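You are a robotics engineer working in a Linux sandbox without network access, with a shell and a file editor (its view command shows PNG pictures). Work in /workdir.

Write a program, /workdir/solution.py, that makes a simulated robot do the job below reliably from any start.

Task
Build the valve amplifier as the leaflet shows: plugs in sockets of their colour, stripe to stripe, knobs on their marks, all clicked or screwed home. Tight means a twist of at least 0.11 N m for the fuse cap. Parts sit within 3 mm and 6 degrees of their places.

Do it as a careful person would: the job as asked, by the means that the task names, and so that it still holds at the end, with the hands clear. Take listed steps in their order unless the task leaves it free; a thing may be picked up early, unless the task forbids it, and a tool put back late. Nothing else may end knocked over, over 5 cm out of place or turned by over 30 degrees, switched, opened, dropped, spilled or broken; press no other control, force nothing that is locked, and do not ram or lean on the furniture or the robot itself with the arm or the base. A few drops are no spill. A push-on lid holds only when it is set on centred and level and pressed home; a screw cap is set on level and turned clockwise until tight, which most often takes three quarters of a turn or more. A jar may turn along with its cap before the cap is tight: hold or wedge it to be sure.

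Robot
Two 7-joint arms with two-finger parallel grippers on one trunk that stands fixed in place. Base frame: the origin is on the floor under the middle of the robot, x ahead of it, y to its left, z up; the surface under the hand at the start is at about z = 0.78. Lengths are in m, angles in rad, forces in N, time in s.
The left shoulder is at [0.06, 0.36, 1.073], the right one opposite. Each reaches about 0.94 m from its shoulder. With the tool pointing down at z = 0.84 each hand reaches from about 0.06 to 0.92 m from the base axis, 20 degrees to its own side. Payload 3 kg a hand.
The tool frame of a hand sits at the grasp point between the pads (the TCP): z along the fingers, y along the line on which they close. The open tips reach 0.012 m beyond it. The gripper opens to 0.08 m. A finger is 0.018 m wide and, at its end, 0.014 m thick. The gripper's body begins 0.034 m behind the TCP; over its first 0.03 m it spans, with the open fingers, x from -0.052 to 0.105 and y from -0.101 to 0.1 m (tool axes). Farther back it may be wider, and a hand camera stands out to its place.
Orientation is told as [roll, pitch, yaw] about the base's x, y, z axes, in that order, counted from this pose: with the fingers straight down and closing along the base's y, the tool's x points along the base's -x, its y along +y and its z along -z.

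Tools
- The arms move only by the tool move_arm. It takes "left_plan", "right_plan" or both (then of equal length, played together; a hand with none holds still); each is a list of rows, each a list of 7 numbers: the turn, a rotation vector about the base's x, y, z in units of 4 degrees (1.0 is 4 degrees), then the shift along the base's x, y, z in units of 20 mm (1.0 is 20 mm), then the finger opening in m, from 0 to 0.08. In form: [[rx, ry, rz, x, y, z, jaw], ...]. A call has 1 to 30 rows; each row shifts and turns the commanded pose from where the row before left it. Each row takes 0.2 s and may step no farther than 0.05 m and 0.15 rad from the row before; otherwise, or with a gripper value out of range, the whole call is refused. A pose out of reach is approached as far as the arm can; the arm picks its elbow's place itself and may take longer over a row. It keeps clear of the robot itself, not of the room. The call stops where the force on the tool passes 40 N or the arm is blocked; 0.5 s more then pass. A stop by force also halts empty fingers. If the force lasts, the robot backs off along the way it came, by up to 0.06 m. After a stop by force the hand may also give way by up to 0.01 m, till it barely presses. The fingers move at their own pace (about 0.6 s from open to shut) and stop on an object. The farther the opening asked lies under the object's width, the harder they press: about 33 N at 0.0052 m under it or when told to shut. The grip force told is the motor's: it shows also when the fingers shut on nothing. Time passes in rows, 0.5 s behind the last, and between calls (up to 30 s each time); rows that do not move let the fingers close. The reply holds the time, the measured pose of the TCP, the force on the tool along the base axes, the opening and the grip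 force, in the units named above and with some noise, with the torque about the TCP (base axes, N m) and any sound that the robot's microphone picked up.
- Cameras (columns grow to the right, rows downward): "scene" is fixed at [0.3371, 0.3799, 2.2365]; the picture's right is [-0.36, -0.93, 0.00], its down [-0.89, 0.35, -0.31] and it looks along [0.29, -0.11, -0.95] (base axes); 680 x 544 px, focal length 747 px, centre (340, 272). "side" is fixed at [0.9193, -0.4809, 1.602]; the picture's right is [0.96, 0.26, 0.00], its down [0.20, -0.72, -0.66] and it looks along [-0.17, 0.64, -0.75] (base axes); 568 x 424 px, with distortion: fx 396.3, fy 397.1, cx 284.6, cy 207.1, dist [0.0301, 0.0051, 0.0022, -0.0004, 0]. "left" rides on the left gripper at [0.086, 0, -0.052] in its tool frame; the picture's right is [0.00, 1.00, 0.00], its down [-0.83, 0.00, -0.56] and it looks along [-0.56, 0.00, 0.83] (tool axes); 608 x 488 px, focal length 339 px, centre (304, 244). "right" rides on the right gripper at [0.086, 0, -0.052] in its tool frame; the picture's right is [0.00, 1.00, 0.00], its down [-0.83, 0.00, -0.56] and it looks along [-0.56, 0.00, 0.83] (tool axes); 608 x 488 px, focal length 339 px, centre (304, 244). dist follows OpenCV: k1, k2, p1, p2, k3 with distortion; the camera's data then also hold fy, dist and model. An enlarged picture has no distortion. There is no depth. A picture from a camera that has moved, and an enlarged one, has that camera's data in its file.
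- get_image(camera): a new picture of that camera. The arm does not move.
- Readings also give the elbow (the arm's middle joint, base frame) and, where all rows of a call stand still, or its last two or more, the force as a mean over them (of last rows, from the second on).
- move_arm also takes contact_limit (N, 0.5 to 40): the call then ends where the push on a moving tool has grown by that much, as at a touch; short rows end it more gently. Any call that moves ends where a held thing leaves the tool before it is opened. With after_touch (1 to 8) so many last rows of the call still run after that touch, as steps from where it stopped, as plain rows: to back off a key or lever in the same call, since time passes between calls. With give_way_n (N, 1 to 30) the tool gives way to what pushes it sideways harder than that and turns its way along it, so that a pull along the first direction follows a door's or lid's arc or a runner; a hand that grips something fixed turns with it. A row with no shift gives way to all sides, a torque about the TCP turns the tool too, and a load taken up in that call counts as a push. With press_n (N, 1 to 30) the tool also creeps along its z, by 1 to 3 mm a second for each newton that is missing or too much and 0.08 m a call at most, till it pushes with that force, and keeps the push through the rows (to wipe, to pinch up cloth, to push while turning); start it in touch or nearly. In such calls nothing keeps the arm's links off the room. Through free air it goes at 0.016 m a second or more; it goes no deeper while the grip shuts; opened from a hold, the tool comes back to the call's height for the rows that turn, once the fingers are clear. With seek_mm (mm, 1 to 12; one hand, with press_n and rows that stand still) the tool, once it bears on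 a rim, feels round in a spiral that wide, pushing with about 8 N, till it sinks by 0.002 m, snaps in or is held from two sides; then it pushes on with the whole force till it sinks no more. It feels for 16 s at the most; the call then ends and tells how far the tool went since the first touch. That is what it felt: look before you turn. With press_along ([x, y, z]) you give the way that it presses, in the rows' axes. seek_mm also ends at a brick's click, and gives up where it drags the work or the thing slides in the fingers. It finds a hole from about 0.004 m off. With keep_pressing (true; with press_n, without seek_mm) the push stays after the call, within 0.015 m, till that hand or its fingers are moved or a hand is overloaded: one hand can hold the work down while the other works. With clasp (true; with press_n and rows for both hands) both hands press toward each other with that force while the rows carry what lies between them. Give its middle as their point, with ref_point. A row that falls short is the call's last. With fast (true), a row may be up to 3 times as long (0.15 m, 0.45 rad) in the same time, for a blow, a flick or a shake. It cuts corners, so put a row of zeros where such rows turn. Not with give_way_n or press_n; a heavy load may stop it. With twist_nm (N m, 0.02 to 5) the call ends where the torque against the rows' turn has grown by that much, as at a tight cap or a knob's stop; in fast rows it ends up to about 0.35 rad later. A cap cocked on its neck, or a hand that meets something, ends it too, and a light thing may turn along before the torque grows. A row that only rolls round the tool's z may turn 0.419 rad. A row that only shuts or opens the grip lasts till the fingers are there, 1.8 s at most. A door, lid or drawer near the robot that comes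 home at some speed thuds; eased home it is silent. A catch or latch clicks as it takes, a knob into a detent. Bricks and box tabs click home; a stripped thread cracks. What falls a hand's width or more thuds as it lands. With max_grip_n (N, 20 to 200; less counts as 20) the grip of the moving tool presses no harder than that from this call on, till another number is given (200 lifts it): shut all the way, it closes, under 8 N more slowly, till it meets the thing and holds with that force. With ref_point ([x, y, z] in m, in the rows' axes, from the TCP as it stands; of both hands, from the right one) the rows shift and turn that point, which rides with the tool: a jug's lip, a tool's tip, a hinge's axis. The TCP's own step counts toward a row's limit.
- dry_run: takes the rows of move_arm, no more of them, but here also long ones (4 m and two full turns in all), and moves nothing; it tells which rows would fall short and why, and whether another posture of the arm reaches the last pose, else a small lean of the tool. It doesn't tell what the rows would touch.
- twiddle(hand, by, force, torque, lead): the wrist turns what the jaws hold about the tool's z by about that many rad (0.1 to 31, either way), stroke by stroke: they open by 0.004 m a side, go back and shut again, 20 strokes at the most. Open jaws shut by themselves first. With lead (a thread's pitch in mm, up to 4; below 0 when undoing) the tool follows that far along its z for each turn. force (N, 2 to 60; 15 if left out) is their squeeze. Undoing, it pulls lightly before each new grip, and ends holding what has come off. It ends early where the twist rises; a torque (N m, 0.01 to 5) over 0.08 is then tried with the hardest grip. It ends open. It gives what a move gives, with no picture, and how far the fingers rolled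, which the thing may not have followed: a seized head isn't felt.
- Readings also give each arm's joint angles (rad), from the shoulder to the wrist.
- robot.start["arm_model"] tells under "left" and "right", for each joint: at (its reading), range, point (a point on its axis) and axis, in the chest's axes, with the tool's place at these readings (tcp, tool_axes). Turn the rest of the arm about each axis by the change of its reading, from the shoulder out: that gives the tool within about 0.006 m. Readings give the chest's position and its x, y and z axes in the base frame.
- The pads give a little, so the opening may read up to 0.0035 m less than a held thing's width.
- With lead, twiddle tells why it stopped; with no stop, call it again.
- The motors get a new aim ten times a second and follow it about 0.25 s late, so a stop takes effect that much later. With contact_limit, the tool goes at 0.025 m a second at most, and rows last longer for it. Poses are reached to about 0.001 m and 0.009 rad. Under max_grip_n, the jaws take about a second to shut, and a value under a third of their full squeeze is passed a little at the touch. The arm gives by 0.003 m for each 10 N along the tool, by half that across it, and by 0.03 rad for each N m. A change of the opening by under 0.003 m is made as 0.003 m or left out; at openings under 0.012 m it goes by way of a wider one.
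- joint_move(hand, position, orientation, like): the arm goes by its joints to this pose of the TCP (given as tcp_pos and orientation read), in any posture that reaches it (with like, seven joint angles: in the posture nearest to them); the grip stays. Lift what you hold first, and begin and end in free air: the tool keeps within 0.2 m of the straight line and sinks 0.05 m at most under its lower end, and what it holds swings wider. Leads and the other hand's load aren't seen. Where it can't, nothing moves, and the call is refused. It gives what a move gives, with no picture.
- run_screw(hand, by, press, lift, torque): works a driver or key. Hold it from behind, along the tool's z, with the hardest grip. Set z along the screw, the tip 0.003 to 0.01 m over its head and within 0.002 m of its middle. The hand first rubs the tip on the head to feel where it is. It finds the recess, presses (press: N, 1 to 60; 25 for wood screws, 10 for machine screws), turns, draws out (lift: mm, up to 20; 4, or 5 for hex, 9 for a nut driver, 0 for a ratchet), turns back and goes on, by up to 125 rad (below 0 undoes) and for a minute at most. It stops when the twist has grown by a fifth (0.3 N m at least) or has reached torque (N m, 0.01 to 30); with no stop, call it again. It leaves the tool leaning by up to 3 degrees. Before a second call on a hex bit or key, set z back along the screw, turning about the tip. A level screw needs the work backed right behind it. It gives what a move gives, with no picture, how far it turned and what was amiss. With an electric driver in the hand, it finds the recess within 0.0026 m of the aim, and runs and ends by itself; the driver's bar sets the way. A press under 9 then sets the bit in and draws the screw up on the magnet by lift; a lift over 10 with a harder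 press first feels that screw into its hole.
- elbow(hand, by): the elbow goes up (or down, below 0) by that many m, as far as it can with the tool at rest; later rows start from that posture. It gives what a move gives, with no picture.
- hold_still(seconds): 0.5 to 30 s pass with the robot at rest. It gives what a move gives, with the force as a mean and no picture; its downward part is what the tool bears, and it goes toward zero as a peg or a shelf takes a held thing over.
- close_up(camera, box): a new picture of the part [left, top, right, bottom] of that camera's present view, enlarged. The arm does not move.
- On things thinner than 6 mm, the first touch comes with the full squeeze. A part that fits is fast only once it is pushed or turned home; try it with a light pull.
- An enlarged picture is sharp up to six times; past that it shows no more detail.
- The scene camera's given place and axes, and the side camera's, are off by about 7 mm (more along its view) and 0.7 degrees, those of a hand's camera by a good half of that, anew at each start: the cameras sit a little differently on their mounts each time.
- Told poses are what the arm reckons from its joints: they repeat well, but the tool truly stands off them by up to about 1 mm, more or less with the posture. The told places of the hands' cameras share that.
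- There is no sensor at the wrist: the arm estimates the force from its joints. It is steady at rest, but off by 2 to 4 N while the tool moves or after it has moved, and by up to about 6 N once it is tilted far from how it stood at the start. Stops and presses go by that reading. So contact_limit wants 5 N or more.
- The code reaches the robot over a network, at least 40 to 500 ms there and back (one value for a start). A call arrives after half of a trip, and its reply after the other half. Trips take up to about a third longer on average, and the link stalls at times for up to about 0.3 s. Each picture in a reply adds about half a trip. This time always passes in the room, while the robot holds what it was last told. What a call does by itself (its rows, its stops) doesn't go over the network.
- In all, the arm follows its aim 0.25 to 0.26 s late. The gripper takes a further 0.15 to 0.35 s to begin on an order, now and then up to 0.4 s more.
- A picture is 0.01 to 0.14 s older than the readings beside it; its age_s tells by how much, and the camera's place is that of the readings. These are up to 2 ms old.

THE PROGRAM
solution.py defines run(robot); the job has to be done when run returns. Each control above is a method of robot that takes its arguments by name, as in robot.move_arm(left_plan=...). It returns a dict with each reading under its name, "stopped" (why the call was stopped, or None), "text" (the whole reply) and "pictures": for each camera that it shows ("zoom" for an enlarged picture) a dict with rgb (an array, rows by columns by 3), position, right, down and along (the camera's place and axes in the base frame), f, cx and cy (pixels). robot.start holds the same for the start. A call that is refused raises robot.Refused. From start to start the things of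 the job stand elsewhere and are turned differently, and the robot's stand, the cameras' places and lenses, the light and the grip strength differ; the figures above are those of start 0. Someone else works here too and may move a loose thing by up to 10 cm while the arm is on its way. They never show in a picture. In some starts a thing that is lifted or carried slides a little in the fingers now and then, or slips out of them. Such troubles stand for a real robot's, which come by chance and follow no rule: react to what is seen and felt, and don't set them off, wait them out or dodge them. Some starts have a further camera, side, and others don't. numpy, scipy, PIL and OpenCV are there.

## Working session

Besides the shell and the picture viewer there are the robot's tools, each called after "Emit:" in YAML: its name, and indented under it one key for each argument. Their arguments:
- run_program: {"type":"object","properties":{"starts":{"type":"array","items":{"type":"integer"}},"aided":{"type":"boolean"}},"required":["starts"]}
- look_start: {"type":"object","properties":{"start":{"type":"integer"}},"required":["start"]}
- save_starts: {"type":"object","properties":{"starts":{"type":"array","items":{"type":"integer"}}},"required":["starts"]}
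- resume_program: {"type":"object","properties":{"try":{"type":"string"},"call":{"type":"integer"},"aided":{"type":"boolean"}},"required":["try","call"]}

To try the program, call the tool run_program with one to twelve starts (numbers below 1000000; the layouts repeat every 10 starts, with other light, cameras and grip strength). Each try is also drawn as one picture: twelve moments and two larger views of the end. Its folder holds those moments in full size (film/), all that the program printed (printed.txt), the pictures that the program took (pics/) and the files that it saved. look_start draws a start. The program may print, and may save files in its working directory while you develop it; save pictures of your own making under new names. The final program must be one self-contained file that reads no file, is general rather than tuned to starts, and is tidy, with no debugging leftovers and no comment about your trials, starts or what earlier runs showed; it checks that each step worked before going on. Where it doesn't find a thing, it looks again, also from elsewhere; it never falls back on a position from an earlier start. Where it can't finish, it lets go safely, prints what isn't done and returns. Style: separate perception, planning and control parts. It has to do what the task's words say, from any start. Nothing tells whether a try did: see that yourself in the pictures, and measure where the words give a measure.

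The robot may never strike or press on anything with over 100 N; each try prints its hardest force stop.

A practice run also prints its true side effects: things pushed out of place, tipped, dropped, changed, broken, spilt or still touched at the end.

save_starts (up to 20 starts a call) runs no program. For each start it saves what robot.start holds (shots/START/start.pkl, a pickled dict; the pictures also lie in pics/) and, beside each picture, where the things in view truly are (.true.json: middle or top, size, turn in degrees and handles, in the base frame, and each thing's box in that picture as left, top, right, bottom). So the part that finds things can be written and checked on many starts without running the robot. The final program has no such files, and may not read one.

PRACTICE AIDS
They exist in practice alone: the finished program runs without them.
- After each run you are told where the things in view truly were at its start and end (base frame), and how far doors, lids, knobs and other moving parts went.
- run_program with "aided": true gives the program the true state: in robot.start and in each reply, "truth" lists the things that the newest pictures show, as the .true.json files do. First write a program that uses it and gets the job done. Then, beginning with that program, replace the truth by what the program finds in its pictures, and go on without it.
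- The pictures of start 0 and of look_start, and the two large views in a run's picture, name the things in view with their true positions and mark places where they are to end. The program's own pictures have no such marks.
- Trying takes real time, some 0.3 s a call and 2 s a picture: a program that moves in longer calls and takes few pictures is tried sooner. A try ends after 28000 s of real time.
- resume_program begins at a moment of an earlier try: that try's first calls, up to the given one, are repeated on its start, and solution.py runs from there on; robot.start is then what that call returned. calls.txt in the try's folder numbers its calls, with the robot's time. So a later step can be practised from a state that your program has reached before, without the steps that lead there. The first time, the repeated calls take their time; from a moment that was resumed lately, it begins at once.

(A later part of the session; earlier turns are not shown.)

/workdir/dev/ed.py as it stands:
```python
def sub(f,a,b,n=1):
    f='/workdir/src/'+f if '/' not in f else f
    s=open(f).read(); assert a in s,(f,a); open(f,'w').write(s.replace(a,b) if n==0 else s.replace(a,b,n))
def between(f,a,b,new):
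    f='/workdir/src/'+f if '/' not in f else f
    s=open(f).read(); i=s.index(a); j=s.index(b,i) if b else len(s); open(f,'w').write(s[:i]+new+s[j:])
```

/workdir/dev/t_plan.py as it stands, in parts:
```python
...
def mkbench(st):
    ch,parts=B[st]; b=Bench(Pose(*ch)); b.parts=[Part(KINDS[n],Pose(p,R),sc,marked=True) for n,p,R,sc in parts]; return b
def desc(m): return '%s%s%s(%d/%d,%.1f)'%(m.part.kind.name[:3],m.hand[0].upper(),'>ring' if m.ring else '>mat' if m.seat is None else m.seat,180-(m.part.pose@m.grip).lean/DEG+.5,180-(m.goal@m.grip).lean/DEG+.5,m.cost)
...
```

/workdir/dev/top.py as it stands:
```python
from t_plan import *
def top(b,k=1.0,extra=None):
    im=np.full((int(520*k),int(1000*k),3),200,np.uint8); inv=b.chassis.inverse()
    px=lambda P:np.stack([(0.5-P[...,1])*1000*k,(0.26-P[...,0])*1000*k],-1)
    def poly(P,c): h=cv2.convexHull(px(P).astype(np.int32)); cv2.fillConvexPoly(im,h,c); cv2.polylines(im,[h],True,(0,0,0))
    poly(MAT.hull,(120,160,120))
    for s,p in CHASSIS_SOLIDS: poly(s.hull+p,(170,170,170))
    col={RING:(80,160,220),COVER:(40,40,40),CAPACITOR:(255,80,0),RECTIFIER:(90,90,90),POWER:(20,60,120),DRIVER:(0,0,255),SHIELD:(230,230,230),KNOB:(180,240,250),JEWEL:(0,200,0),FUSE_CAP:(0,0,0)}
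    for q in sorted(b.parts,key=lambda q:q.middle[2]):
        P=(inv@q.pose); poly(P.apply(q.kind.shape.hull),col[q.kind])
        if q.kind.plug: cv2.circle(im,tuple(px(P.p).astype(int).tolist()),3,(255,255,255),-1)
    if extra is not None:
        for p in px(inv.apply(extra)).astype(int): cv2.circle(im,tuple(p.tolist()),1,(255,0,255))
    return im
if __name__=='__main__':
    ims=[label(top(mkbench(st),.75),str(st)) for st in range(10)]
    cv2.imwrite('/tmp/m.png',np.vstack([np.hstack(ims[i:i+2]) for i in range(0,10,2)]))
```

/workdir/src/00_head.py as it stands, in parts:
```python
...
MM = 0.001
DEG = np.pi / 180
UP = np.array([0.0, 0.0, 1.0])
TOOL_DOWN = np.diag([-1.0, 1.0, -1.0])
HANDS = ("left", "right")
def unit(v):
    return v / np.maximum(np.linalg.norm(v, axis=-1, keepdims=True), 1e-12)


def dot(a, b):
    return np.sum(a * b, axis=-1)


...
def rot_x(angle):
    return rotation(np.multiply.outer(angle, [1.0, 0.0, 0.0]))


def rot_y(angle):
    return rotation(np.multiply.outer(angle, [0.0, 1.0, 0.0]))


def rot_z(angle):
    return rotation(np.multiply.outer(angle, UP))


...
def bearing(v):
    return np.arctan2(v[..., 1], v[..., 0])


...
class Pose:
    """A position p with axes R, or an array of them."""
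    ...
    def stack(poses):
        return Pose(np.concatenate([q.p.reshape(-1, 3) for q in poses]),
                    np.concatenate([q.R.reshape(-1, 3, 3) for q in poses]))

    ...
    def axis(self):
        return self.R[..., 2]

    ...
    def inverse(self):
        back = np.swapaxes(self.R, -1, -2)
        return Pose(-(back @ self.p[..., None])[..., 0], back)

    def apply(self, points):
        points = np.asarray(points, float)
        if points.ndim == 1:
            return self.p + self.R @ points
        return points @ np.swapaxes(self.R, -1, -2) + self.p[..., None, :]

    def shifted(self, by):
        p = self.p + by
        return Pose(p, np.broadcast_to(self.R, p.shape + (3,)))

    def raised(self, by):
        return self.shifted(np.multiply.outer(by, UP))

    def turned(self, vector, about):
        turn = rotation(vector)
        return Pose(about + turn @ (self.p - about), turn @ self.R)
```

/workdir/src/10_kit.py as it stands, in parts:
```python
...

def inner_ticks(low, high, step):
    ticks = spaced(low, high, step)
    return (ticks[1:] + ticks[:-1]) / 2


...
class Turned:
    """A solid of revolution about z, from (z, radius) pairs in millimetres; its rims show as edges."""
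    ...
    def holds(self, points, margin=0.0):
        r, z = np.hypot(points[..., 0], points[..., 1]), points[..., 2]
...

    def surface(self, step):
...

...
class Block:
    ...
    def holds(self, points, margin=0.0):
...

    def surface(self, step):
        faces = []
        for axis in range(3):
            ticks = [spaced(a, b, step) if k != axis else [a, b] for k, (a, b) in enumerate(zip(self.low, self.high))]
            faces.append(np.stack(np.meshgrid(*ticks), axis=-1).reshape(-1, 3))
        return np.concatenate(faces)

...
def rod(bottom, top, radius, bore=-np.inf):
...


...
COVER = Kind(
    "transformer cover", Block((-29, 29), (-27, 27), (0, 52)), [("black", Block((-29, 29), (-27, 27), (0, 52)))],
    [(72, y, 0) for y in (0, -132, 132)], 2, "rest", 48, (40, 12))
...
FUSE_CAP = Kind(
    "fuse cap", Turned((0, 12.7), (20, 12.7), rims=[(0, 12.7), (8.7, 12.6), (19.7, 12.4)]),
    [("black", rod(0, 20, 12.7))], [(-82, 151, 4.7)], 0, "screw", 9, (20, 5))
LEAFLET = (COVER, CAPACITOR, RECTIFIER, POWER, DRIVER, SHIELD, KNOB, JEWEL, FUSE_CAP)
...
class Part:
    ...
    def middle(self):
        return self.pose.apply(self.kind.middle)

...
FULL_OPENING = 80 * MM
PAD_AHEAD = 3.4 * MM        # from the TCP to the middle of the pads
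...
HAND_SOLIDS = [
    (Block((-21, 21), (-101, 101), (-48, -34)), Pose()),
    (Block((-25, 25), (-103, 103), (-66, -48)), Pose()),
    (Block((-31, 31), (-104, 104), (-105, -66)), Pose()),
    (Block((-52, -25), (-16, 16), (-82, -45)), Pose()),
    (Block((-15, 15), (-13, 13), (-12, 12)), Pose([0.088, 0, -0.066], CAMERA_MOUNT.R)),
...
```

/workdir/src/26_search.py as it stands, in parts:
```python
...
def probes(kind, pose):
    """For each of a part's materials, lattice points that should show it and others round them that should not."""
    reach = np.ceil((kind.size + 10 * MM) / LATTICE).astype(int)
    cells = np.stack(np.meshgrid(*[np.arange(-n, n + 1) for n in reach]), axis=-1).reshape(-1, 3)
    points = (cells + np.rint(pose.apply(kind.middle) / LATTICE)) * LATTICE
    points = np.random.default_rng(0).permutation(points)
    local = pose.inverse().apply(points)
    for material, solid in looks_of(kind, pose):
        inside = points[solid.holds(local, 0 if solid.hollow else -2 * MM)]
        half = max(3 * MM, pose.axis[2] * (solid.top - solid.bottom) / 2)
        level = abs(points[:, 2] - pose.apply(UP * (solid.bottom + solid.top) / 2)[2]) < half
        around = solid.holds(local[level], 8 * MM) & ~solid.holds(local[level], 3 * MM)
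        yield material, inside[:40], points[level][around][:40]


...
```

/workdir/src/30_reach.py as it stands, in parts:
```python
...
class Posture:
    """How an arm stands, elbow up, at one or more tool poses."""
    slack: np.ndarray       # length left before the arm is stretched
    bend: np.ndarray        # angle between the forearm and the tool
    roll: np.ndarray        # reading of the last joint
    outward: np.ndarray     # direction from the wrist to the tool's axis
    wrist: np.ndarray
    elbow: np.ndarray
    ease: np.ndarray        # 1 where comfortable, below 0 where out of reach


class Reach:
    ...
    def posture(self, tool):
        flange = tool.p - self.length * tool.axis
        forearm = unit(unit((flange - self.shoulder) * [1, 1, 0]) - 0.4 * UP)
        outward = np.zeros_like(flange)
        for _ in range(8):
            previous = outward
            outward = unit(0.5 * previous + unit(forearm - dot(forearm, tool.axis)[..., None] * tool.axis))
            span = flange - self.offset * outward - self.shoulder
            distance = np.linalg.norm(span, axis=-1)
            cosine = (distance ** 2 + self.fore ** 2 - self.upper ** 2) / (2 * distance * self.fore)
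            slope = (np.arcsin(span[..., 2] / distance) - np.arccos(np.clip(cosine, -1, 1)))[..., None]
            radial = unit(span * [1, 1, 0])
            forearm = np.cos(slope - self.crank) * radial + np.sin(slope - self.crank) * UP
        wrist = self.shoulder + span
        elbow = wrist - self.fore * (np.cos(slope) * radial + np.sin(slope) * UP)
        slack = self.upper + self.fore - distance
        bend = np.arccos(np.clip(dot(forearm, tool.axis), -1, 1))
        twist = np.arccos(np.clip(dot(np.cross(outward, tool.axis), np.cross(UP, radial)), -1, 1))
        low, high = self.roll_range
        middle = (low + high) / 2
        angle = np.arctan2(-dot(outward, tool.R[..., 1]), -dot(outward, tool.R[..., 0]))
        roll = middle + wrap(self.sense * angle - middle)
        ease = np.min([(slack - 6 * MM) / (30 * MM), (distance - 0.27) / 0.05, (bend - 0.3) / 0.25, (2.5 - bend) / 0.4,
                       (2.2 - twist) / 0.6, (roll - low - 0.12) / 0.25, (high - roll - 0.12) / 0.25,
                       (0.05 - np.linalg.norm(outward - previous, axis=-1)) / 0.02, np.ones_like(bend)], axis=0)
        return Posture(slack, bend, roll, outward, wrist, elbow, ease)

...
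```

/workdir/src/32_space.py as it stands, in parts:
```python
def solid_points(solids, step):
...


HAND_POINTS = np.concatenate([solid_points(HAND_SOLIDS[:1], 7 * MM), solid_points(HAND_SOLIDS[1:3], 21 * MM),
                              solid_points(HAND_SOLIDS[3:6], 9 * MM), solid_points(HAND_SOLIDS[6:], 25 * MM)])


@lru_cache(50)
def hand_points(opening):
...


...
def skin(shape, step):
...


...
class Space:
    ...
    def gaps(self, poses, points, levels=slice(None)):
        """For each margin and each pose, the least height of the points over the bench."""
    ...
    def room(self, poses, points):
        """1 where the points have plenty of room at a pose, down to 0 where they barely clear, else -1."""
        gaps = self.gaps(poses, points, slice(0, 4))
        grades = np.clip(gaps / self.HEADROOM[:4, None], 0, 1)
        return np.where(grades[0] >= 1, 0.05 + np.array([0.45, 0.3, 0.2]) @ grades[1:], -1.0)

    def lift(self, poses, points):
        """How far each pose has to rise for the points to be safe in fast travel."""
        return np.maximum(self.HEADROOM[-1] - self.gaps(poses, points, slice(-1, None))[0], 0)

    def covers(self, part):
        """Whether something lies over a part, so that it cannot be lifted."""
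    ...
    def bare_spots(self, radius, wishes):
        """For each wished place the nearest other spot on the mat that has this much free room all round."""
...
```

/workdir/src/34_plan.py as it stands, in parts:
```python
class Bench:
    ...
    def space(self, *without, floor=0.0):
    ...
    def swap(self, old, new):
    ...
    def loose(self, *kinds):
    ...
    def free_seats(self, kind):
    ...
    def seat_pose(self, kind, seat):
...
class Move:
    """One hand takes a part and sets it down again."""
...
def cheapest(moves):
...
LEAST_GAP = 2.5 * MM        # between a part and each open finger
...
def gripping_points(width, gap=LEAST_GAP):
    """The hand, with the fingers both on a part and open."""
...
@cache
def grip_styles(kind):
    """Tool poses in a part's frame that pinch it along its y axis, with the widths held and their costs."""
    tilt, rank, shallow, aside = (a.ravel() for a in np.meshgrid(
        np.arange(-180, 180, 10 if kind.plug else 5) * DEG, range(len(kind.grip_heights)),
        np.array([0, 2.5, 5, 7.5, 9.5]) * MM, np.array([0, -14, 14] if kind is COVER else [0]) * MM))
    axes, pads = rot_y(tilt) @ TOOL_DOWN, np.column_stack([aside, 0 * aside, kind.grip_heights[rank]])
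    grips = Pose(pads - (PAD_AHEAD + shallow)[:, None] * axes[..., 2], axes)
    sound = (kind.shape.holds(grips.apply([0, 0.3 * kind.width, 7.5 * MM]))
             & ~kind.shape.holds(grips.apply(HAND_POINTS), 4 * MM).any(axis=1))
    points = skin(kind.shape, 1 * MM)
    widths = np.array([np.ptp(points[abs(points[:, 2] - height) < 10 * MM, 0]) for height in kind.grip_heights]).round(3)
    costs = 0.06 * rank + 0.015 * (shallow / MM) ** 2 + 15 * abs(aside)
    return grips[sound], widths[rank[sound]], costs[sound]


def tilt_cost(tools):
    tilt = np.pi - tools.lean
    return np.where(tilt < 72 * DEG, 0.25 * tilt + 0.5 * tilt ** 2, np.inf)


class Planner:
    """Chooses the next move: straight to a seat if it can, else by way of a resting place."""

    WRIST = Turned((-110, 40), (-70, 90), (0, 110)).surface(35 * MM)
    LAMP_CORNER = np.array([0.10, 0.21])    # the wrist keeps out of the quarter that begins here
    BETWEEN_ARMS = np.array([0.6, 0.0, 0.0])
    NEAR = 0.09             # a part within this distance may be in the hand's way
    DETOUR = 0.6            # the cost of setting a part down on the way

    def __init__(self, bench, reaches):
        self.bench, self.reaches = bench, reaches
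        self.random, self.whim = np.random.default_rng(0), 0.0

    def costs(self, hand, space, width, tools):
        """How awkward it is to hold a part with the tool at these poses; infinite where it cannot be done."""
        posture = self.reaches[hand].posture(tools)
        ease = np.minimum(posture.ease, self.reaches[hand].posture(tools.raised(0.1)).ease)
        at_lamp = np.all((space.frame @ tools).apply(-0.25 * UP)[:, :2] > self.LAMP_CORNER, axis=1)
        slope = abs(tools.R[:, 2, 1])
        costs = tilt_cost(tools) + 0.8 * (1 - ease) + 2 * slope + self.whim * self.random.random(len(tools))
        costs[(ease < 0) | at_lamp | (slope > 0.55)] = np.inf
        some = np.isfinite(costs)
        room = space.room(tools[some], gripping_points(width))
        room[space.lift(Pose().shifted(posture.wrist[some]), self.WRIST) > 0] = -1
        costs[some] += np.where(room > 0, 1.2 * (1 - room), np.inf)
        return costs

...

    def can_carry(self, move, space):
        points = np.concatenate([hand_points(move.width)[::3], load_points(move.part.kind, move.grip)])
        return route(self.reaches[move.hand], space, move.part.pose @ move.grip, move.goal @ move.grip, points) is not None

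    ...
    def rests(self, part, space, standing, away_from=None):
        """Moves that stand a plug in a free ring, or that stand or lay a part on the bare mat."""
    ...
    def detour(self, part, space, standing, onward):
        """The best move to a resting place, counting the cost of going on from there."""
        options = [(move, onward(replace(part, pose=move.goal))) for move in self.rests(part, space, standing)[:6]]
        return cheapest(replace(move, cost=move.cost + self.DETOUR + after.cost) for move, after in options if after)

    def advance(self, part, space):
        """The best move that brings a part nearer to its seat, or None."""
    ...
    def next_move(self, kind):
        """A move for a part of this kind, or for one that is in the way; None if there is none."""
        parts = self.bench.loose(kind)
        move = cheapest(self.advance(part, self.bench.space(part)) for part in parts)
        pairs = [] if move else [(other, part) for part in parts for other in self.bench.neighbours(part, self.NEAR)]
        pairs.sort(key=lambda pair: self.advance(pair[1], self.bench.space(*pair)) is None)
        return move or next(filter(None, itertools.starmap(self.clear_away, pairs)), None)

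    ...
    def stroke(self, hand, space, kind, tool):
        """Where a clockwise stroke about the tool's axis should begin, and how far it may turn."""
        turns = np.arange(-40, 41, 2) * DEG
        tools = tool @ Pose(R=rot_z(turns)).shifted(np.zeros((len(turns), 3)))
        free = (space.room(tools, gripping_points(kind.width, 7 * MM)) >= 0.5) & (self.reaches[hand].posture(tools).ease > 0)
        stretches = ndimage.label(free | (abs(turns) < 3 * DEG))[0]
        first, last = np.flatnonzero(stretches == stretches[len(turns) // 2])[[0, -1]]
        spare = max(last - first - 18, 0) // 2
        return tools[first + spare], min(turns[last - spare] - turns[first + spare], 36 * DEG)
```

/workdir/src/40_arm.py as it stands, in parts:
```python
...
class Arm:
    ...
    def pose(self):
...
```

```bash
cd /workdir/dev && python - <<'E'
from ed import *
f='34_plan.py'
between(f,'''@cache
def grip_styles''','def tilt_cost','''@cache
def grip_styles(kind):
    """Tool poses in a part's frame that pinch it along its y axis, the widths held, and their costs.

    There are two rows of costs: for a move to a resting place and for one to the seat.
    """
    box = kind is COVER
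    tilt, rank, shallow, aside, skew = (a.ravel() for a in np.meshgrid(
        np.arange(-180, 180, 10 if kind.plug else 5) * DEG, range(len(kind.grip_heights)), np.array([0, 2.5, 5, 7.5, 9.5]) * MM,
        np.array([0, -10, 10, -20, 20] if box else [0]) * MM, np.array([0, -12, 12, -24, 24] if box else [0]) * DEG))
    axes, pads = rot_z(skew) @ rot_y(tilt) @ TOOL_DOWN, np.column_stack([aside, 0 * aside, kind.grip_heights[rank]])
    grips = Pose(pads - (PAD_AHEAD + shallow)[:, None] * axes[..., 2], axes)
    points = skin(kind.shape, 1 * MM)
    widths = np.array([np.ptp(points[abs(points[:, 2] - height) < 10 * MM, 0]) for height in kind.grip_heights])
    widths = np.round((widths[rank] + 18 * MM * abs(np.sin(skew))) / np.cos(skew), 3)
    costs = 0.06 * rank + 0.015 * (shallow / MM) ** 2 + 0.002 * (aside / MM) ** 2 + 6 * abs(skew)
    seating = tilt_cost(grips) + np.where((skew != 0) | (tilt != 0) & (kind.fastening == "screw"), np.inf, 0)
    sound = np.flatnonzero(kind.shape.holds(grips.apply([0, 0.3 * kind.width, 7.5 * MM])) & (abs(aside) + 0.03 * abs(skew) < 23 * MM))
    sound = [k for k in sound if not kind.shape.holds(grips[k].apply(HAND_POINTS), 4 * MM).any()]
    return grips[sound], widths[sound], np.array([costs, costs + seating])[:, sound]


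''')
between(f,'''    def costs(self''','''    def can_carry''','''    def add_costs(self, costs, hand, space, widths, tools, budget):
        """Adds how awkward it is to hold a part with the tool at these poses. What passes the budget becomes infinite."""
        shape, reach = tools.p.shape[:-1], self.reaches[hand]
        costs, widths, tools = np.broadcast_to(costs, shape).flatten(), np.broadcast_to(widths, shape).ravel(), Pose.stack([tools])
        slope = abs(tools.R[:, 2, 1])
        costs += np.where(slope < 0.55, 2 * slope + tilt_cost(tools) + self.whim * self.random.random(len(costs)), np.inf)
        some = np.flatnonzero(costs < budget)
        if len(some):
            posture = reach.posture(tools[some])
            ease = np.minimum(posture.ease, reach.posture(tools[some].raised(0.08)).ease)
            at_lamp = np.all(space.frame.apply(tools[some].apply(-0.25 * UP))[:, :2] > self.LAMP_CORNER, axis=1)
            clear = (ease > 0) & ~at_lamp
            clear[clear] = space.gaps(posture.forearm[clear], FOREARM_POINTS, slice(-1, None))[0] > 10 * MM
            costs[some] += np.where(clear, 0.8 * (1 - ease), np.inf)
        for width in np.unique(widths):
            some = (costs < budget) & (widths == width)
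            room = space.room(tools[some], gripping_points(width))
            costs[some] += np.where(room > 0, 1.2 * (1 - room), np.inf)
        return np.where(costs < budget, costs, np.inf).reshape(shape)

    def moves(self, part, goals, space, seating=False):
        """For each goal a good move that brings the part there, or None. A goal may be turned about its axis."""
        kind, best = part.kind, [None] * len(goals)
        if not goals or space.covers(part):
            return best
        turns = np.arange(0, 360, 90 if kind is COVER else 10) * DEG
        picking = turns + (0 if part.standing or kind is COVER else bearing(part.pose.R[2]))
        askew = 1 - np.cos(kind.symmetry * (turns - picking[:, None]))
        askew = np.where(askew < 1e-3, 0, np.inf) if seating else 0.2 * askew * part.standing
        starts, ends = part.pose @ spins(picking), Pose.stack(goals)[:, None, None] @ spins(turns)
        styles, widths, costs = grip_styles(kind)
        costs = costs[int(seating)]
        bounds = costs + sum(tilt_cost(poses @ styles[:, None]).min(axis=1) for poses in (starts, ends[0]))
        order = np.argsort(bounds)
        for some, hand in itertools.product(np.split(order, np.arange(2, 100) ** 2), HANDS):
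            budget = cheapest(best).cost + 0.3 if any(best) else 12
            some = some[bounds[some] < budget - 0.3]
            if not len(some):
                continue
            at_start = self.add_costs(costs[some, None], hand, space, widths[some, None], starts @ styles[some, None], budget)
            useful = np.isfinite(at_start).any(axis=1)
            some, paired = some[useful], at_start[useful, :, None] + askew
            tools = ends @ styles[some, None]
            totals = self.add_costs(paired.min(axis=1), hand, space, widths[some, None], tools, budget)
            for goal, total in enumerate(totals):
                for style, turn in zip(*np.unravel_index(np.argsort(total, axis=None)[:3], total.shape) if total.size else ()):
                    if total[style, turn] < (best[goal].cost if best[goal] else np.inf):
                        grip = Pose(R=rot_z(picking[paired[style, :, turn].argmin()])) @ styles[some[style]]
                        move = Move(part, hand, grip, widths[some[style]], tools[goal, style, turn] @ grip.inverse(), total[style, turn])
                        best[goal] = move if self.can_carry(move, space) else best[goal]
        return best

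''')
sub(f,'''    WRIST = Turned((-110, 40), (-70, 90), (0, 110)).surface(35 * MM)
''','')
sub(f,'tool @ Pose(R=rot_z(turns)).shifted(np.zeros((len(turns), 3)))','tool @ spins(turns)')
sub(f,'self.rests(part, space, standing)[:6]','self.rests(part, space, standing)[:8 if part.standing else 4]')
between(f,'''        parts = self.bench.loose(kind)
''','''        pairs = [] if''','''        parts, move = sorted(self.bench.loose(kind), key=lambda part: not part.standing), None
        for part in parts:
            move = move or self.advance(part, self.bench.space(part))
''')
sub('00_head.py','''        return Pose(about + turn @ (self.p - about), turn @ self.R)
''','''        return Pose(about + turn @ (self.p - about), turn @ self.R)


def spins(angles):
    """Poses at the origin that are turned about z."""
    return Pose(np.zeros((len(angles), 3)), rot_z(angles))
''')
f='30_reach.py'
between(f,'    slack: np.ndarray','    ease: np','''    roll: np.ndarray        # reading of the last joint
    forearm: Pose           # at the wrist, with z along the axis that it bends about and x toward the elbow
''')
sub(f,'''        wrist = self.shoulder + span
        elbow = wrist - self.fore * (np.cos(slope) * radial + np.sin(slope) * UP)
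''','''        hinge = unit(np.cross(outward, tool.axis))
''')
sub(f,'dot(np.cross(outward, tool.axis), np.cross(UP, radial))','dot(hinge, np.cross(UP, radial))')
sub(f,'Posture(slack, bend, roll, outward, wrist, elbow, ease)','Posture(roll, Pose(self.shoulder + span, np.stack([-forearm, np.cross(forearm, hinge), hinge], axis=-1)), ease)')
sub(f,'(slack - 6 * MM) / (30 * MM)','(slack - 3 * MM) / (30 * MM)')
sub('32_space.py','''solid_points(HAND_SOLIDS[6:], 25 * MM)])
''','''solid_points(HAND_SOLIDS[6:], 25 * MM)])
FOREARM_POINTS = solid_points([(rod(-120, 120, 52), Pose()), (rod(0, 300, 58), Pose(R=rot_y(np.pi / 2)))], 40 * MM)
''')
between('32_space.py','''        gaps = self.gaps(poses, points, slice(0, 4))''','''    def lift''','''        room = np.full(len(poses), -1.0)
        some = self.gaps(poses, points[::11], slice(0, 1))[0] > self.HEADROOM[0]
        grades = np.clip(self.gaps(poses[some], points, slice(0, 4)) / self.HEADROOM[:4, None], 0, 1)
        room[some] = np.where(grades[0] >= 1, 0.05 + np.array([0.45, 0.3, 0.2]) @ grades[1:], -1.0)
        return room

''')
E
export OMP_NUM_THREADS=1 OPENBLAS_NUM_THREADS=1; (timeout 560 python t_plan.py 0 1 2 3 4 > /tmp/a.txt &  timeout 560 python t_plan.py 5 6 7 8 9 > /tmp/b.txt; wait); cat /tmp/a.txt /tmp/b.txt | sed -E 's/ [a-z]{3}[LR][0-3]\([0-9/]*,0\.[0-9]\)//g'
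```

```text
0 48s traR>mat(45/45,2.8) traR1(30/30,1.1) traL0(25/25,3.7) capL>ring(28/60,2.0) capL>ring(41/50,2.9) recL>ring(23/70,3.4) powL>ring(29/60,2.0) powL>ring(22/70,3.3) powR>mat(13/10,3.3) powL>ring(40/50,1.6) powL>ring(50/40,1.7) driL>ring(21/70,3.9) driL>ring(53/40,3.3) valR>mat(2/0,1.2) conR>mat(0/0,2.8) conL>mat(0/0,3.1) conR>mat(0/0,3.3) conR0(45/45,2.2) conR1(15/15,1.0) conL2(10/10,1.2) fusR>mat(6/5,1.0) stroke 18
1 42s traR>mat(20/20,1.9) capL>ring(41/50,1.9) capL>mat(30/31,9.0) capL>ring(20/70,4.7) powL>ring(23/70,3.0) powL>ring(32/60,2.7) powL>ring(22/70,3.2) powL>ring(30/70,5.4) driL>ring(33/60,1.9) driL>ring(42/50,2.6) conR>mat(0/0,2.9) conR>mat(6/5,3.5) conR0(45/45,2.3) conR>mat(20/20,2.0) conR1(10/10,1.0) conR2(10/10,1.1) fusR>mat(3/0,0.9) stroke 18
2 37s traR1(35/35,2.7) traL>mat(15/15,3.7) capL>ring(32/60,3.9) powL>ring(17/70,2.3) powL>ring(47/40,2.5) powL>ring(40/50,3.2) powL>ring(41/50,1.7) driL>ring(32/60,3.2) driL>ring(33/50,1.9) valR>mat(1/0,1.2) conR0(44/45,2.8) conR>mat(1/0,1.6) conR1(10/10,1.2) conR2(10/10,1.2) stroke 18
3 40s traR1(20/20,1.1) traR>mat(25/25,2.1) capL>mat(0/0,2.2) capR>ring(50/40,2.2) powL>ring(29/60,2.0) powR>ring(50/40,2.0) powL>mat(1/0,3.2) powL>ring(45/50,1.9) powL>ring(20/70,2.9) driL>ring(49/40,3.2) driL>ring(34/60,3.8) valR1(21/20,1.1) conR>mat(2/0,3.2) conR>mat(1/0,3.2) conR>mat(3/5,3.3) conR0(45/45,2.6) conR>mat(0/0,1.6) conR>mat(0/0,1.6) conR1(10/10,1.0) conL2(10/10,1.3) fusR>mat(7/5,1.2) stroke 18
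4 34s traR1(25/25,1.4) traL>mat(30/30,4.8) capL>ring(41/60,4.3) capR>ring(49/40,4.2) recL>ring(14/70,3.0) powL>ring(51/50,1.9) powL>ring(24/70,3.5) powR>ring(20/70,2.3) powR>ring(30/60,2.9) driL>ring(21/70,3.9) driL>ring(42/50,1.8) conR>mat(3/5,3.4) conR>mat(2/0,3.4) conL0(44/45,3.1) conR>mat(0/0,1.6) conR>mat(0/0,1.6) conR1(10/10,1.0) conL2(10/10,1.3) pilL0(10/10,1.1) stroke 18
5 40s FAIL transformer cover[array([0.9  , 0.09 , 0.814])] capR>ring(20/70,3.8) capL>ring(23/70,3.3) powL>ring(22/70,3.2) powL>ring(31/60,4.4) powL>ring(29/70,5.4) powR>ring(23/70,2.5) driR>mat(7/10,1.8) driL>ring(46/50,1.8) driR>ring(50/40,1.7) conR>mat(3/0,3.4) conR>mat(2/0,3.4) conR>mat(3/0,3.4) conR0(45/45,2.8) conL>mat(0/0,1.7) conR1(10/10,1.6) conL2(10/10,1.0) fusR0(2/0,1.1) stroke 18
6 31s capR>ring(45/50,3.5) capL>ring(40/50,3.9) recL>mat(32/22,7.9) recL>ring(22/70,3.0) powL>ring(21/70,2.3) powL>mat(1/0,2.0) powL>ring(26/70,3.8) powL>ring(20/70,1.8) powL>mat(9/14,3.6) powL>ring(22/70,3.1) driL>ring(24/70,3.7) driL>ring(42/50,2.0) conR>mat(0/0,3.0) conR>mat(1/0,3.2) conL0(50/50,3.3) conR>mat(0/0,1.6) conR1(10/10,1.0) conR2(10/10,1.0) pilR0(5/5,1.0) fusR>mat(4/5,1.0) stroke 18
7 39s traR>mat(30/30,2.7) traR1(15/15,1.3) traR0(30/30,2.5) FAIL transformer cover[array([0.951, 0.213, 0.814])] capL>ring(20/70,3.0) capL>mat(21/20,4.4) capR>ring(50/40,3.5) capL0(30/30,1.3) powL>ring(30/60,2.6) powL>ring(42/60,2.5) powL>ring(35/60,2.2) powL>ring(23/70,6.5) driL>ring(23/70,3.8) driR>ring(22/70,2.6) valR1(15/15,1.0) conR>mat(19/20,3.7) conR>mat(1/0,3.3) conR>mat(4/5,3.4) conR0(45/45,2.7) conL>mat(0/0,1.6) conL>mat(0/0,1.6) conR1(10/10,1.0) conL2(10/10,1.0) fusR>mat(1/0,0.9) stroke 18
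8 21s traR>mat(20/20,1.9) traR1(25/25,1.9) capL>ring(30/60,1.8) capL>ring(24/70,4.0) recL>mat(6/0,2.6) recL>ring(50/40,1.7) powL>ring(32/70,3.4) powL>ring(32/50,1.5) powL>ring(19/70,2.7) powL>ring(50/40,2.2) driL>ring(34/60,3.3) driL>ring(28/70,5.4) valL1(15/15,1.1) conR>mat(0/0,2.9) conR0(44/45,2.6) conR1(10/10,1.2) conR2(10/10,1.1) fusR>mat(2/0,0.9) stroke 18
9 44s traL>mat(30/30,2.9) traR>mat(25/25,1.3) driL>ring(28/70,4.9) capL>mat(20/0,5.7) capL>ring(40/50,1.7) recL>ring(14/70,2.6) powL>ring(20/70,2.7) powL>ring(31/60,1.8) powL>ring(25/70,2.2) powL>ring(45/50,1.8) driL>ring(40/50,2.1) valR>mat(45/45,2.2) conR0(45/45,4.0) conL>mat(1/0,2.0) conR>mat(3/5,2.2) conL1(10/10,1.4) conL2(10/10,1.4) stroke 18
```

```bash
cd /workdir/dev && cat > t_cov.py <<'E'
from top import *
rng=np.random.default_rng(0)
pad=np.array([(x,0,z) for x in np.linspace(-8,8,9) for z in np.linspace(-4,11,9)])*MM
for st,c in ((5,[.9,.09]),(7,[.951,.213]),(4,[.902,.161]),(0,[.893,.197]),(2,[.903,.246])):
    b=mkbench(st); part=min(b.loose(COVER),key=lambda q:np.linalg.norm(q.middle[:2]-c)); sp=b.space(part); r=reaches['left']
    yaw=(part.pose.yaw+np.pi/4)%(np.pi/2)-np.pi/4; k=round((part.pose.yaw-yaw)/(np.pi/2))%2; hx,hy=(.027,.029) if k else (.029,.027)
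    P=Pose(part.pose.p,rot_z(yaw))
    def ev(X):
        T=Pose(X[:,:3]*MM,rot_z(X[:,3]*DEG)@rot_x(X[:,5]*DEG)@rot_y(X[:,4]*DEG)@TOOL_DOWN@rot_z(np.pi))
        pts=T.apply(pad); y=T.R[:,:,1]; ov=[];op=[]
        for s in (-1,1):
            l=(s*hy-pts[...,1])/y[:,None,1]; q=pts+l[...,None]*y[:,None]
            m=(abs(q[...,0])<hx)&(q[...,2]<.052); ov.append(m.sum(1)*3.75); op.append(np.where(m,abs(l),0).max(1))
        W=P@T; po=r.posture(W); slack=r.upper+r.fore-np.linalg.norm(po.forearm.p-r.shoulder,axis=1)
        ok=(np.min(ov,0)>20)&(np.max(op,0)<.038)&(slack>.001)
        room=np.full(len(X),-1.); room[ok]=sp.room(W[ok],hand_points(.08))
        return room,np.min(ov,0),slack
    X=rng.uniform([-40,-10,35,-35,-55,-25],[10,10,64,35,0,25],(300000,6)); room,ov,sl=map(np.concatenate,zip(*[ev(x) for x in np.split(X,30)]))
    print(st,round(yaw/DEG),hx,(room>0).sum(),(room>=.5).sum())
    mis=np.hypot(X[:,3],X[:,5])
    for name,key in (('overlap',-ov),('aligned',mis),('roomy',-room),('slack',-sl)):
        i=[i for i in np.argsort(key) if room[i]>0][:2]
        for j in i: print('  ',name,X[j].round(),'room %.2f ov %d slack %.1f'%(room[j],ov[j],sl[j]/MM))
E
python t_cov.py
```

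```text
5 -22 0.029 46 17
   overlap [  3.  -1.  47.  29. -35.   0.] room 0.05 ov 270 slack 6.3
   overlap [  8.   0.  45.  25. -37.   2.] room 0.05 ov 255 slack 4.2
   aligned [ 10.  10.  57.   8. -31.  -3.] room 0.05 ov 75 slack 1.5
   aligned [  8.  -6.  61.  22. -32.  -1.] room 0.05 ov 33 slack 3.7
   roomy [  8.  -6.  60.  25. -38.   3.] room 0.80 ov 26 slack 7.0
   roomy [  8.  -6.  56.  25. -37.   5.] room 0.70 ov 63 slack 4.5
   slack [ 10.  -3.  60.  28. -43.  -3.] room 0.05 ov 22 slack 12.6
   slack [ -1.  -5.  59.  26. -36.   3.] room 0.05 ov 33 slack 12.6
7 -14 0.027 451 245
   overlap [-11.   3.  41.  16. -30. -14.] room 0.05 ov 258 slack 1.9
   overlap [ -7.   5.  42.  13. -33. -14.] room 0.05 ov 243 slack 1.6
   aligned [ -1.   5.  60.   1. -36.  -1.] room 0.24 ov 37 slack 2.1
   aligned [-13.   1.  57.   4. -32.   0.] room 0.05 ov 112 slack 6.6
   roomy [-14.   7.  51.  12. -28. -16.] room 1.00 ov 26 slack 1.7
   roomy [ -4.   1.  56.  10. -34.  -9.] room 1.00 ov 33 slack 1.5
   slack [-24.   1.  54.  22. -36. -11.] room 0.05 ov 45 slack 25.5
   slack [-24.   2.  54.  22. -34. -13.] room 0.50 ov 33 slack 23.7
4 17 0.027 2553 1639
   overlap [ -2.   6.  38. -10. -18. -10.] room 0.50 ov 303 slack 8.2
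   overlap [  8.   5.  41.  -2. -23.  -3.] room 0.49 ov 303 slack 2.1
   aligned [  1.   6.  47.   0. -23.  -0.] room 0.05 ov 288 slack 4.0
   aligned [  7.   8.  54.   0. -26.  -0.] room 0.50 ov 176 slack 6.4
   roomy [-11.   2.  43. -26. -21. -11.] room 1.00 ov 146 slack 18.1
   roomy [ -3.   3.  52. -24. -27. -12.] room 1.00 ov 82 slack 26.6
   slack [-22.   7.  52. -17. -32.  -9.] room 0.05 ov 22 slack 55.5
   slack [-22.   9.  51. -16. -32.  -9.] room 0.05 ov 33 slack 55.0
0 6 0.027 298 108
   overlap [ 10.  -1.  43.  -7. -18.   3.] room 0.05 ov 303 slack 2.2
   overlap [  5.  -1.  45. -10. -16.   3.] room 0.05 ov 296 slack 1.2
   aligned [-19.  -6.  62.  -0. -10.   0.] room 0.95 ov 33 slack 8.3
   aligned [  7.  -7.  60.   0. -18.   0.] room 0.50 ov 60 slack 4.8
   roomy [-10.   7.  62.  -7. -10.   0.] room 0.98 ov 33 slack 1.9
   roomy [-28.  -7.  59.  -7.  -7.  -2.] room 0.96 ov 22 slack 5.8
   slack [  7.   4.  49. -26. -37. -20.] room 0.05 ov 26 slack 32.9
   slack [  9.   3.  54. -29. -34. -12.] room 0.50 ov 22 slack 31.0
2 28 0.029 2825 1637
   overlap [ -6.  -6.  41.  -6. -19.   3.] room 0.05 ov 303 slack 10.1
   overlap [-10.  -7.  43. -11. -15.   2.] room 0.50 ov 303 slack 8.7
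   aligned [ -0.   7.  57.   0. -14.   0.] room 0.50 ov 127 slack 5.5
   aligned [  7.  -6.  49.  -1. -17.  -1.] room 0.05 ov 270 slack 1.2
   roomy [  2.  -8.  52. -17. -23.  12.] room 1.00 ov 60 slack 10.3
   roomy [ -2.  -2.  42. -17. -25.  18.] room 1.00 ov 213 slack 13.2
   slack [ -5.  -5.  61. -18. -33.  -4.] room 0.28 ov 26 slack 53.7
   slack [-13.  -6.  60. -20. -30.  -1.] room 0.05 ov 48 slack 53.4
```

```bash
cd /workdir/dev && python - <<'E'
from ed import *
f='34_plan.py'
between(f,'''    box = kind is COVER
''','def tilt_cost','''    # Columns: tilt, skew and slope of the tool in degrees; height, sideways shift and retreat of the pads in millimetres.
    rows = grid(range(-180, 180, 10 if kind.plug else 5), [0], [0], kind.grip_heights / MM, [0], [0, 2.5, 5, 7.5, 9.5])
    if kind is COVER:
        rows = np.vstack([rows, grid(range(-45, 46, 5), range(-24, 25, 8), range(-14, 15, 7), [40, 46, 51], range(-21, 22, 7), [0])])
    (tilt, skew, slope), (height, aside, retreat) = rows.T[:3] * DEG, rows.T[3:] * MM
    axes, askew = rot_z(skew) @ rot_x(slope) @ rot_y(tilt) @ TOOL_DOWN, np.hypot(skew, slope)
    grips = Pose(np.column_stack([aside, 0 * aside, height]) - (PAD_AHEAD + retreat)[:, None] * axes[..., 2], axes)
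    points, rank = skin(kind.shape, 1 * MM), abs(height[:, None] - kind.grip_heights).argmin(axis=1)
    widths = np.array([np.ptp(points[abs(points[:, 2] - z) < 10 * MM, 0]) for z in kind.grip_heights])[rank]
    pinched = [grips.apply(7.5 * MM * UP) + side * (widths / 2 - 4 * MM)[:, None] * axes[..., 1] for side in (-1, 1)]
    sound = [k for k in np.flatnonzero(kind.shape.holds(np.array(pinched)).all(axis=0))
             if not kind.shape.holds(grips[k].apply(HAND_POINTS), 4 * MM).any()]
    widths = np.minimum((widths + 18 * MM * np.sin(askew)) / np.cos(askew), FULL_OPENING - 2 * LEAST_GAP).round(3)
    costs = (0.06 * rank + 6 * askew + 0.015 * (retreat / MM) ** 2
             + 0.002 * (aside / MM) ** 2 + 0.006 * ((height - kind.grip_heights[rank]) / MM) ** 2)
    seating = tilt_cost(grips) + np.where((askew > 0) | (tilt != 0) & (kind.fastening == "screw"), np.inf, 0)
    return grips[sound], widths[sound], np.array([costs, costs + seating])[:, sound]


''')
sub(f,'np.arange(2, 100) ** 2','np.arange(2, 30) ** 3')
between(f,'''        parts, move = sorted(''','''        pairs = [] if''','''        parts, move = self.bench.loose(kind), None
        for standing in (True, False):
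            move = move or cheapest(self.advance(part, self.bench.space(part)) for part in parts if part.standing == standing)
''')
sub('10_kit.py','def inner_ticks','''def grid(*ticks):
    return np.stack(np.meshgrid(*ticks), axis=-1).reshape(-1, len(ticks))


def inner_ticks''')
sub('10_kit.py','np.stack(np.meshgrid(*ticks), axis=-1).reshape(-1, 3)','grid(*ticks)',0)
sub('26_search.py','np.stack(np.meshgrid(*[np.arange(-n, n + 1) for n in reach]), axis=-1).reshape(-1, 3)','grid(*[np.arange(-n, n + 1) for n in reach])')
E
cat > t_x.py <<'E'
from top import *
t=time.time(); print(len(grip_styles(COVER)[1]),time.time()-t)
for st in (5,7,4,0,2):
    b=mkbench(st); P=Planner(b,reaches); t=time.time()
    while b.free_seats(COVER):
        m=P.next_move(COVER)
        if not m: print('FAIL'); break
        print(desc(m),(m.grip.p/MM).round(),(m.grip.R[:,1]).round(2),b.space(m.part).room(Pose.stack([m.part.pose@m.grip]),gripping_points(m.width)),end='; '); b.swap(m.part,replace(m.part,pose=m.goal,seat=m.seat))
    print(time.time()-t)
b=mkbench(0); b.parts=[Part(k,b.seat_pose(k,i),seat=i) for k in LEAFLET[:-1] for i in range(len(k.seats))]; sp=b.space()
T=b.seat_pose(FUSE_CAP,0)@spins(np.arange(0,360,5)*DEG)@Pose([0,0,.0234],TOOL_DOWN)
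for dz in (0,.002,.004):
    r=sp.room(T.raised(dz),gripping_points(FUSE_CAP.width,.007)); print([(5*i,round(float(x),2)) for i,x in enumerate(r) if x>0])
E
python t_x.py
```

```text
10781 0.6647450923919678
traR1(10/10,0.8) [-0. -1. 43.] [-1.  0.  0.] [1.]; traR0(20/20,1.1) [-8.  0. 43.] [-0. -1.  0.] [0.8]; traL>mat(26/26,7.4) [22. -1. 49.] [-0.27 -0.95 -0.12] [0.05]; traL2(20/20,0.7) [ 1.  0. 43.] [0. 1. 0.] [1.]; 2.288726329803467
traR1(15/15,1.3) [-8.  0. 43.] [0. 1. 0.] [1.]; traL>mat(31/31,9.0) [ 0. 16. 54.] [-0.98 -0.14  0.12] [0.5]; traL2(30/30,2.7) [ 0.  2. 43.] [ 1. -0.  0.] [1.]; valR>mat(5/5,0.1) [-0. -0. 49.] [-0.98  0.17  0.  ] [1.]; FAIL
7.655172348022461
traR1(8/5,0.5) [-0.  0. 43.] [-0. -1.  0.] [1.]; traR>mat(25/25,1.8) [ 0.  8. 43.] [-1.  0.  0.] [1.]; traR0(15/15,0.6) [-8.  0. 43.] [0. 1. 0.] [1.]; traL>mat(26/26,4.6) [ 1. -6. 43.] [-0.95  0.27  0.12] [0.8]; traL2(10/10,0.4) [ 1.  0. 43.] [0. 1. 0.] [1.]; 4.2269978523254395
traR1(30/30,1.1) [-2.  0. 43.] [0. 1. 0.] [1.]; traR>mat(40/40,2.9) [ -0. -16.  43.] [ 1. -0.  0.] [1.]; traL0(0/0,0.2) [ 0.  0. 43.] [0. 1. 0.] [1.]; traL>mat(21/21,5.5) [-0. 20. 54.] [ 0.99 -0.    0.12] [0.3925]; traL2(0/0,0.2) [ 0.  0. 43.] [0. 1. 0.] [1.]; 4.122961759567261
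traL2(0/0,0.2) [ 0.  0. 43.] [0. 1. 0.] [1.]; traR>mat(35/35,2.7) [-9.  0. 49.] [0. 1. 0.] [1.]; traL0(5/5,0.3) [ 0.  0. 43.] [0. 1. 0.] [1.]; traL1(25/25,3.6) [13.  0. 54.] [0. 1. 0.] [0.05]; 4.492141485214233
[(115, 0.5), (120, 0.05), (315, 0.17), (320, 0.61), (325, 0.8), (330, 0.5)]
[(115, 0.5), (120, 0.19), (310, 0.24), (315, 0.64), (320, 0.8), (325, 0.8), (330, 0.5)]
[(115, 0.5), (120, 0.5), (295, 0.43), (300, 0.64), (305, 0.74), (310, 0.81), (315, 0.9), (320, 0.8), (325, 0.8), (330, 0.5)]
```

```bash
cd /workdir/dev && cat > t_x.py <<'E'
from top import *
b=mkbench(7); P=Planner(b,reaches)
for i in range(3):
    m=P.next_move(COVER); print(desc(m),m.part.pose.p,m.goal.p)
    if i==1: print([(r.goal.p.round(2),round(r.cost,1)) for r in P.rests(m.part,b.space(m.part),True)])
    b.swap(m.part,replace(m.part,pose=m.goal,seat=m.seat))
q=b.loose(COVER)[0]; sp=b.space(q); print(q.pose.p,[s.p.round(2) for s in sp.bare_spots(.06,4*[q.middle,P.BETWEEN_ARMS])])
print([(r.hand,r.goal.p.round(2),round(r.cost,1)) for r in P.rests(q,sp,True)])
E
python t_x.py
```

```text
traR1(15/15,1.3) [ 0.8   -0.27   0.788] [ 0.8563 -0.0921  0.8348]
traL>mat(31/31,9.0) [0.951 0.213 0.788] [0.9144 0.4099 0.7888]
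[(array([0.91, 0.41, 0.79]), np.float64(5.7)), (array([0.91, 0.35, 0.79]), np.float64(5.7))]
traL2(30/30,2.7) [0.9144 0.4099 0.7888] [0.8564 0.1719 0.8348]
[ 0.928 -0.22   0.788] [array([ 0.91, -0.22,  0.79]), array([ 0.8 , -0.3 ,  0.79]), array([ 0.89, -0.28,  0.79]), array([ 0.75, -0.34,  0.79]), array([0.9 , 0.29, 0.79]), array([0.91, 0.35, 0.79]), array([0.91, 0.41, 0.79])]
[('right', array([ 0.8 , -0.3 ,  0.79]), np.float64(1.7)), ('right', array([ 0.75, -0.34,  0.79]), np.float64(1.7)), ('right', array([ 0.89, -0.28,  0.79]), np.float64(2.5))]
```

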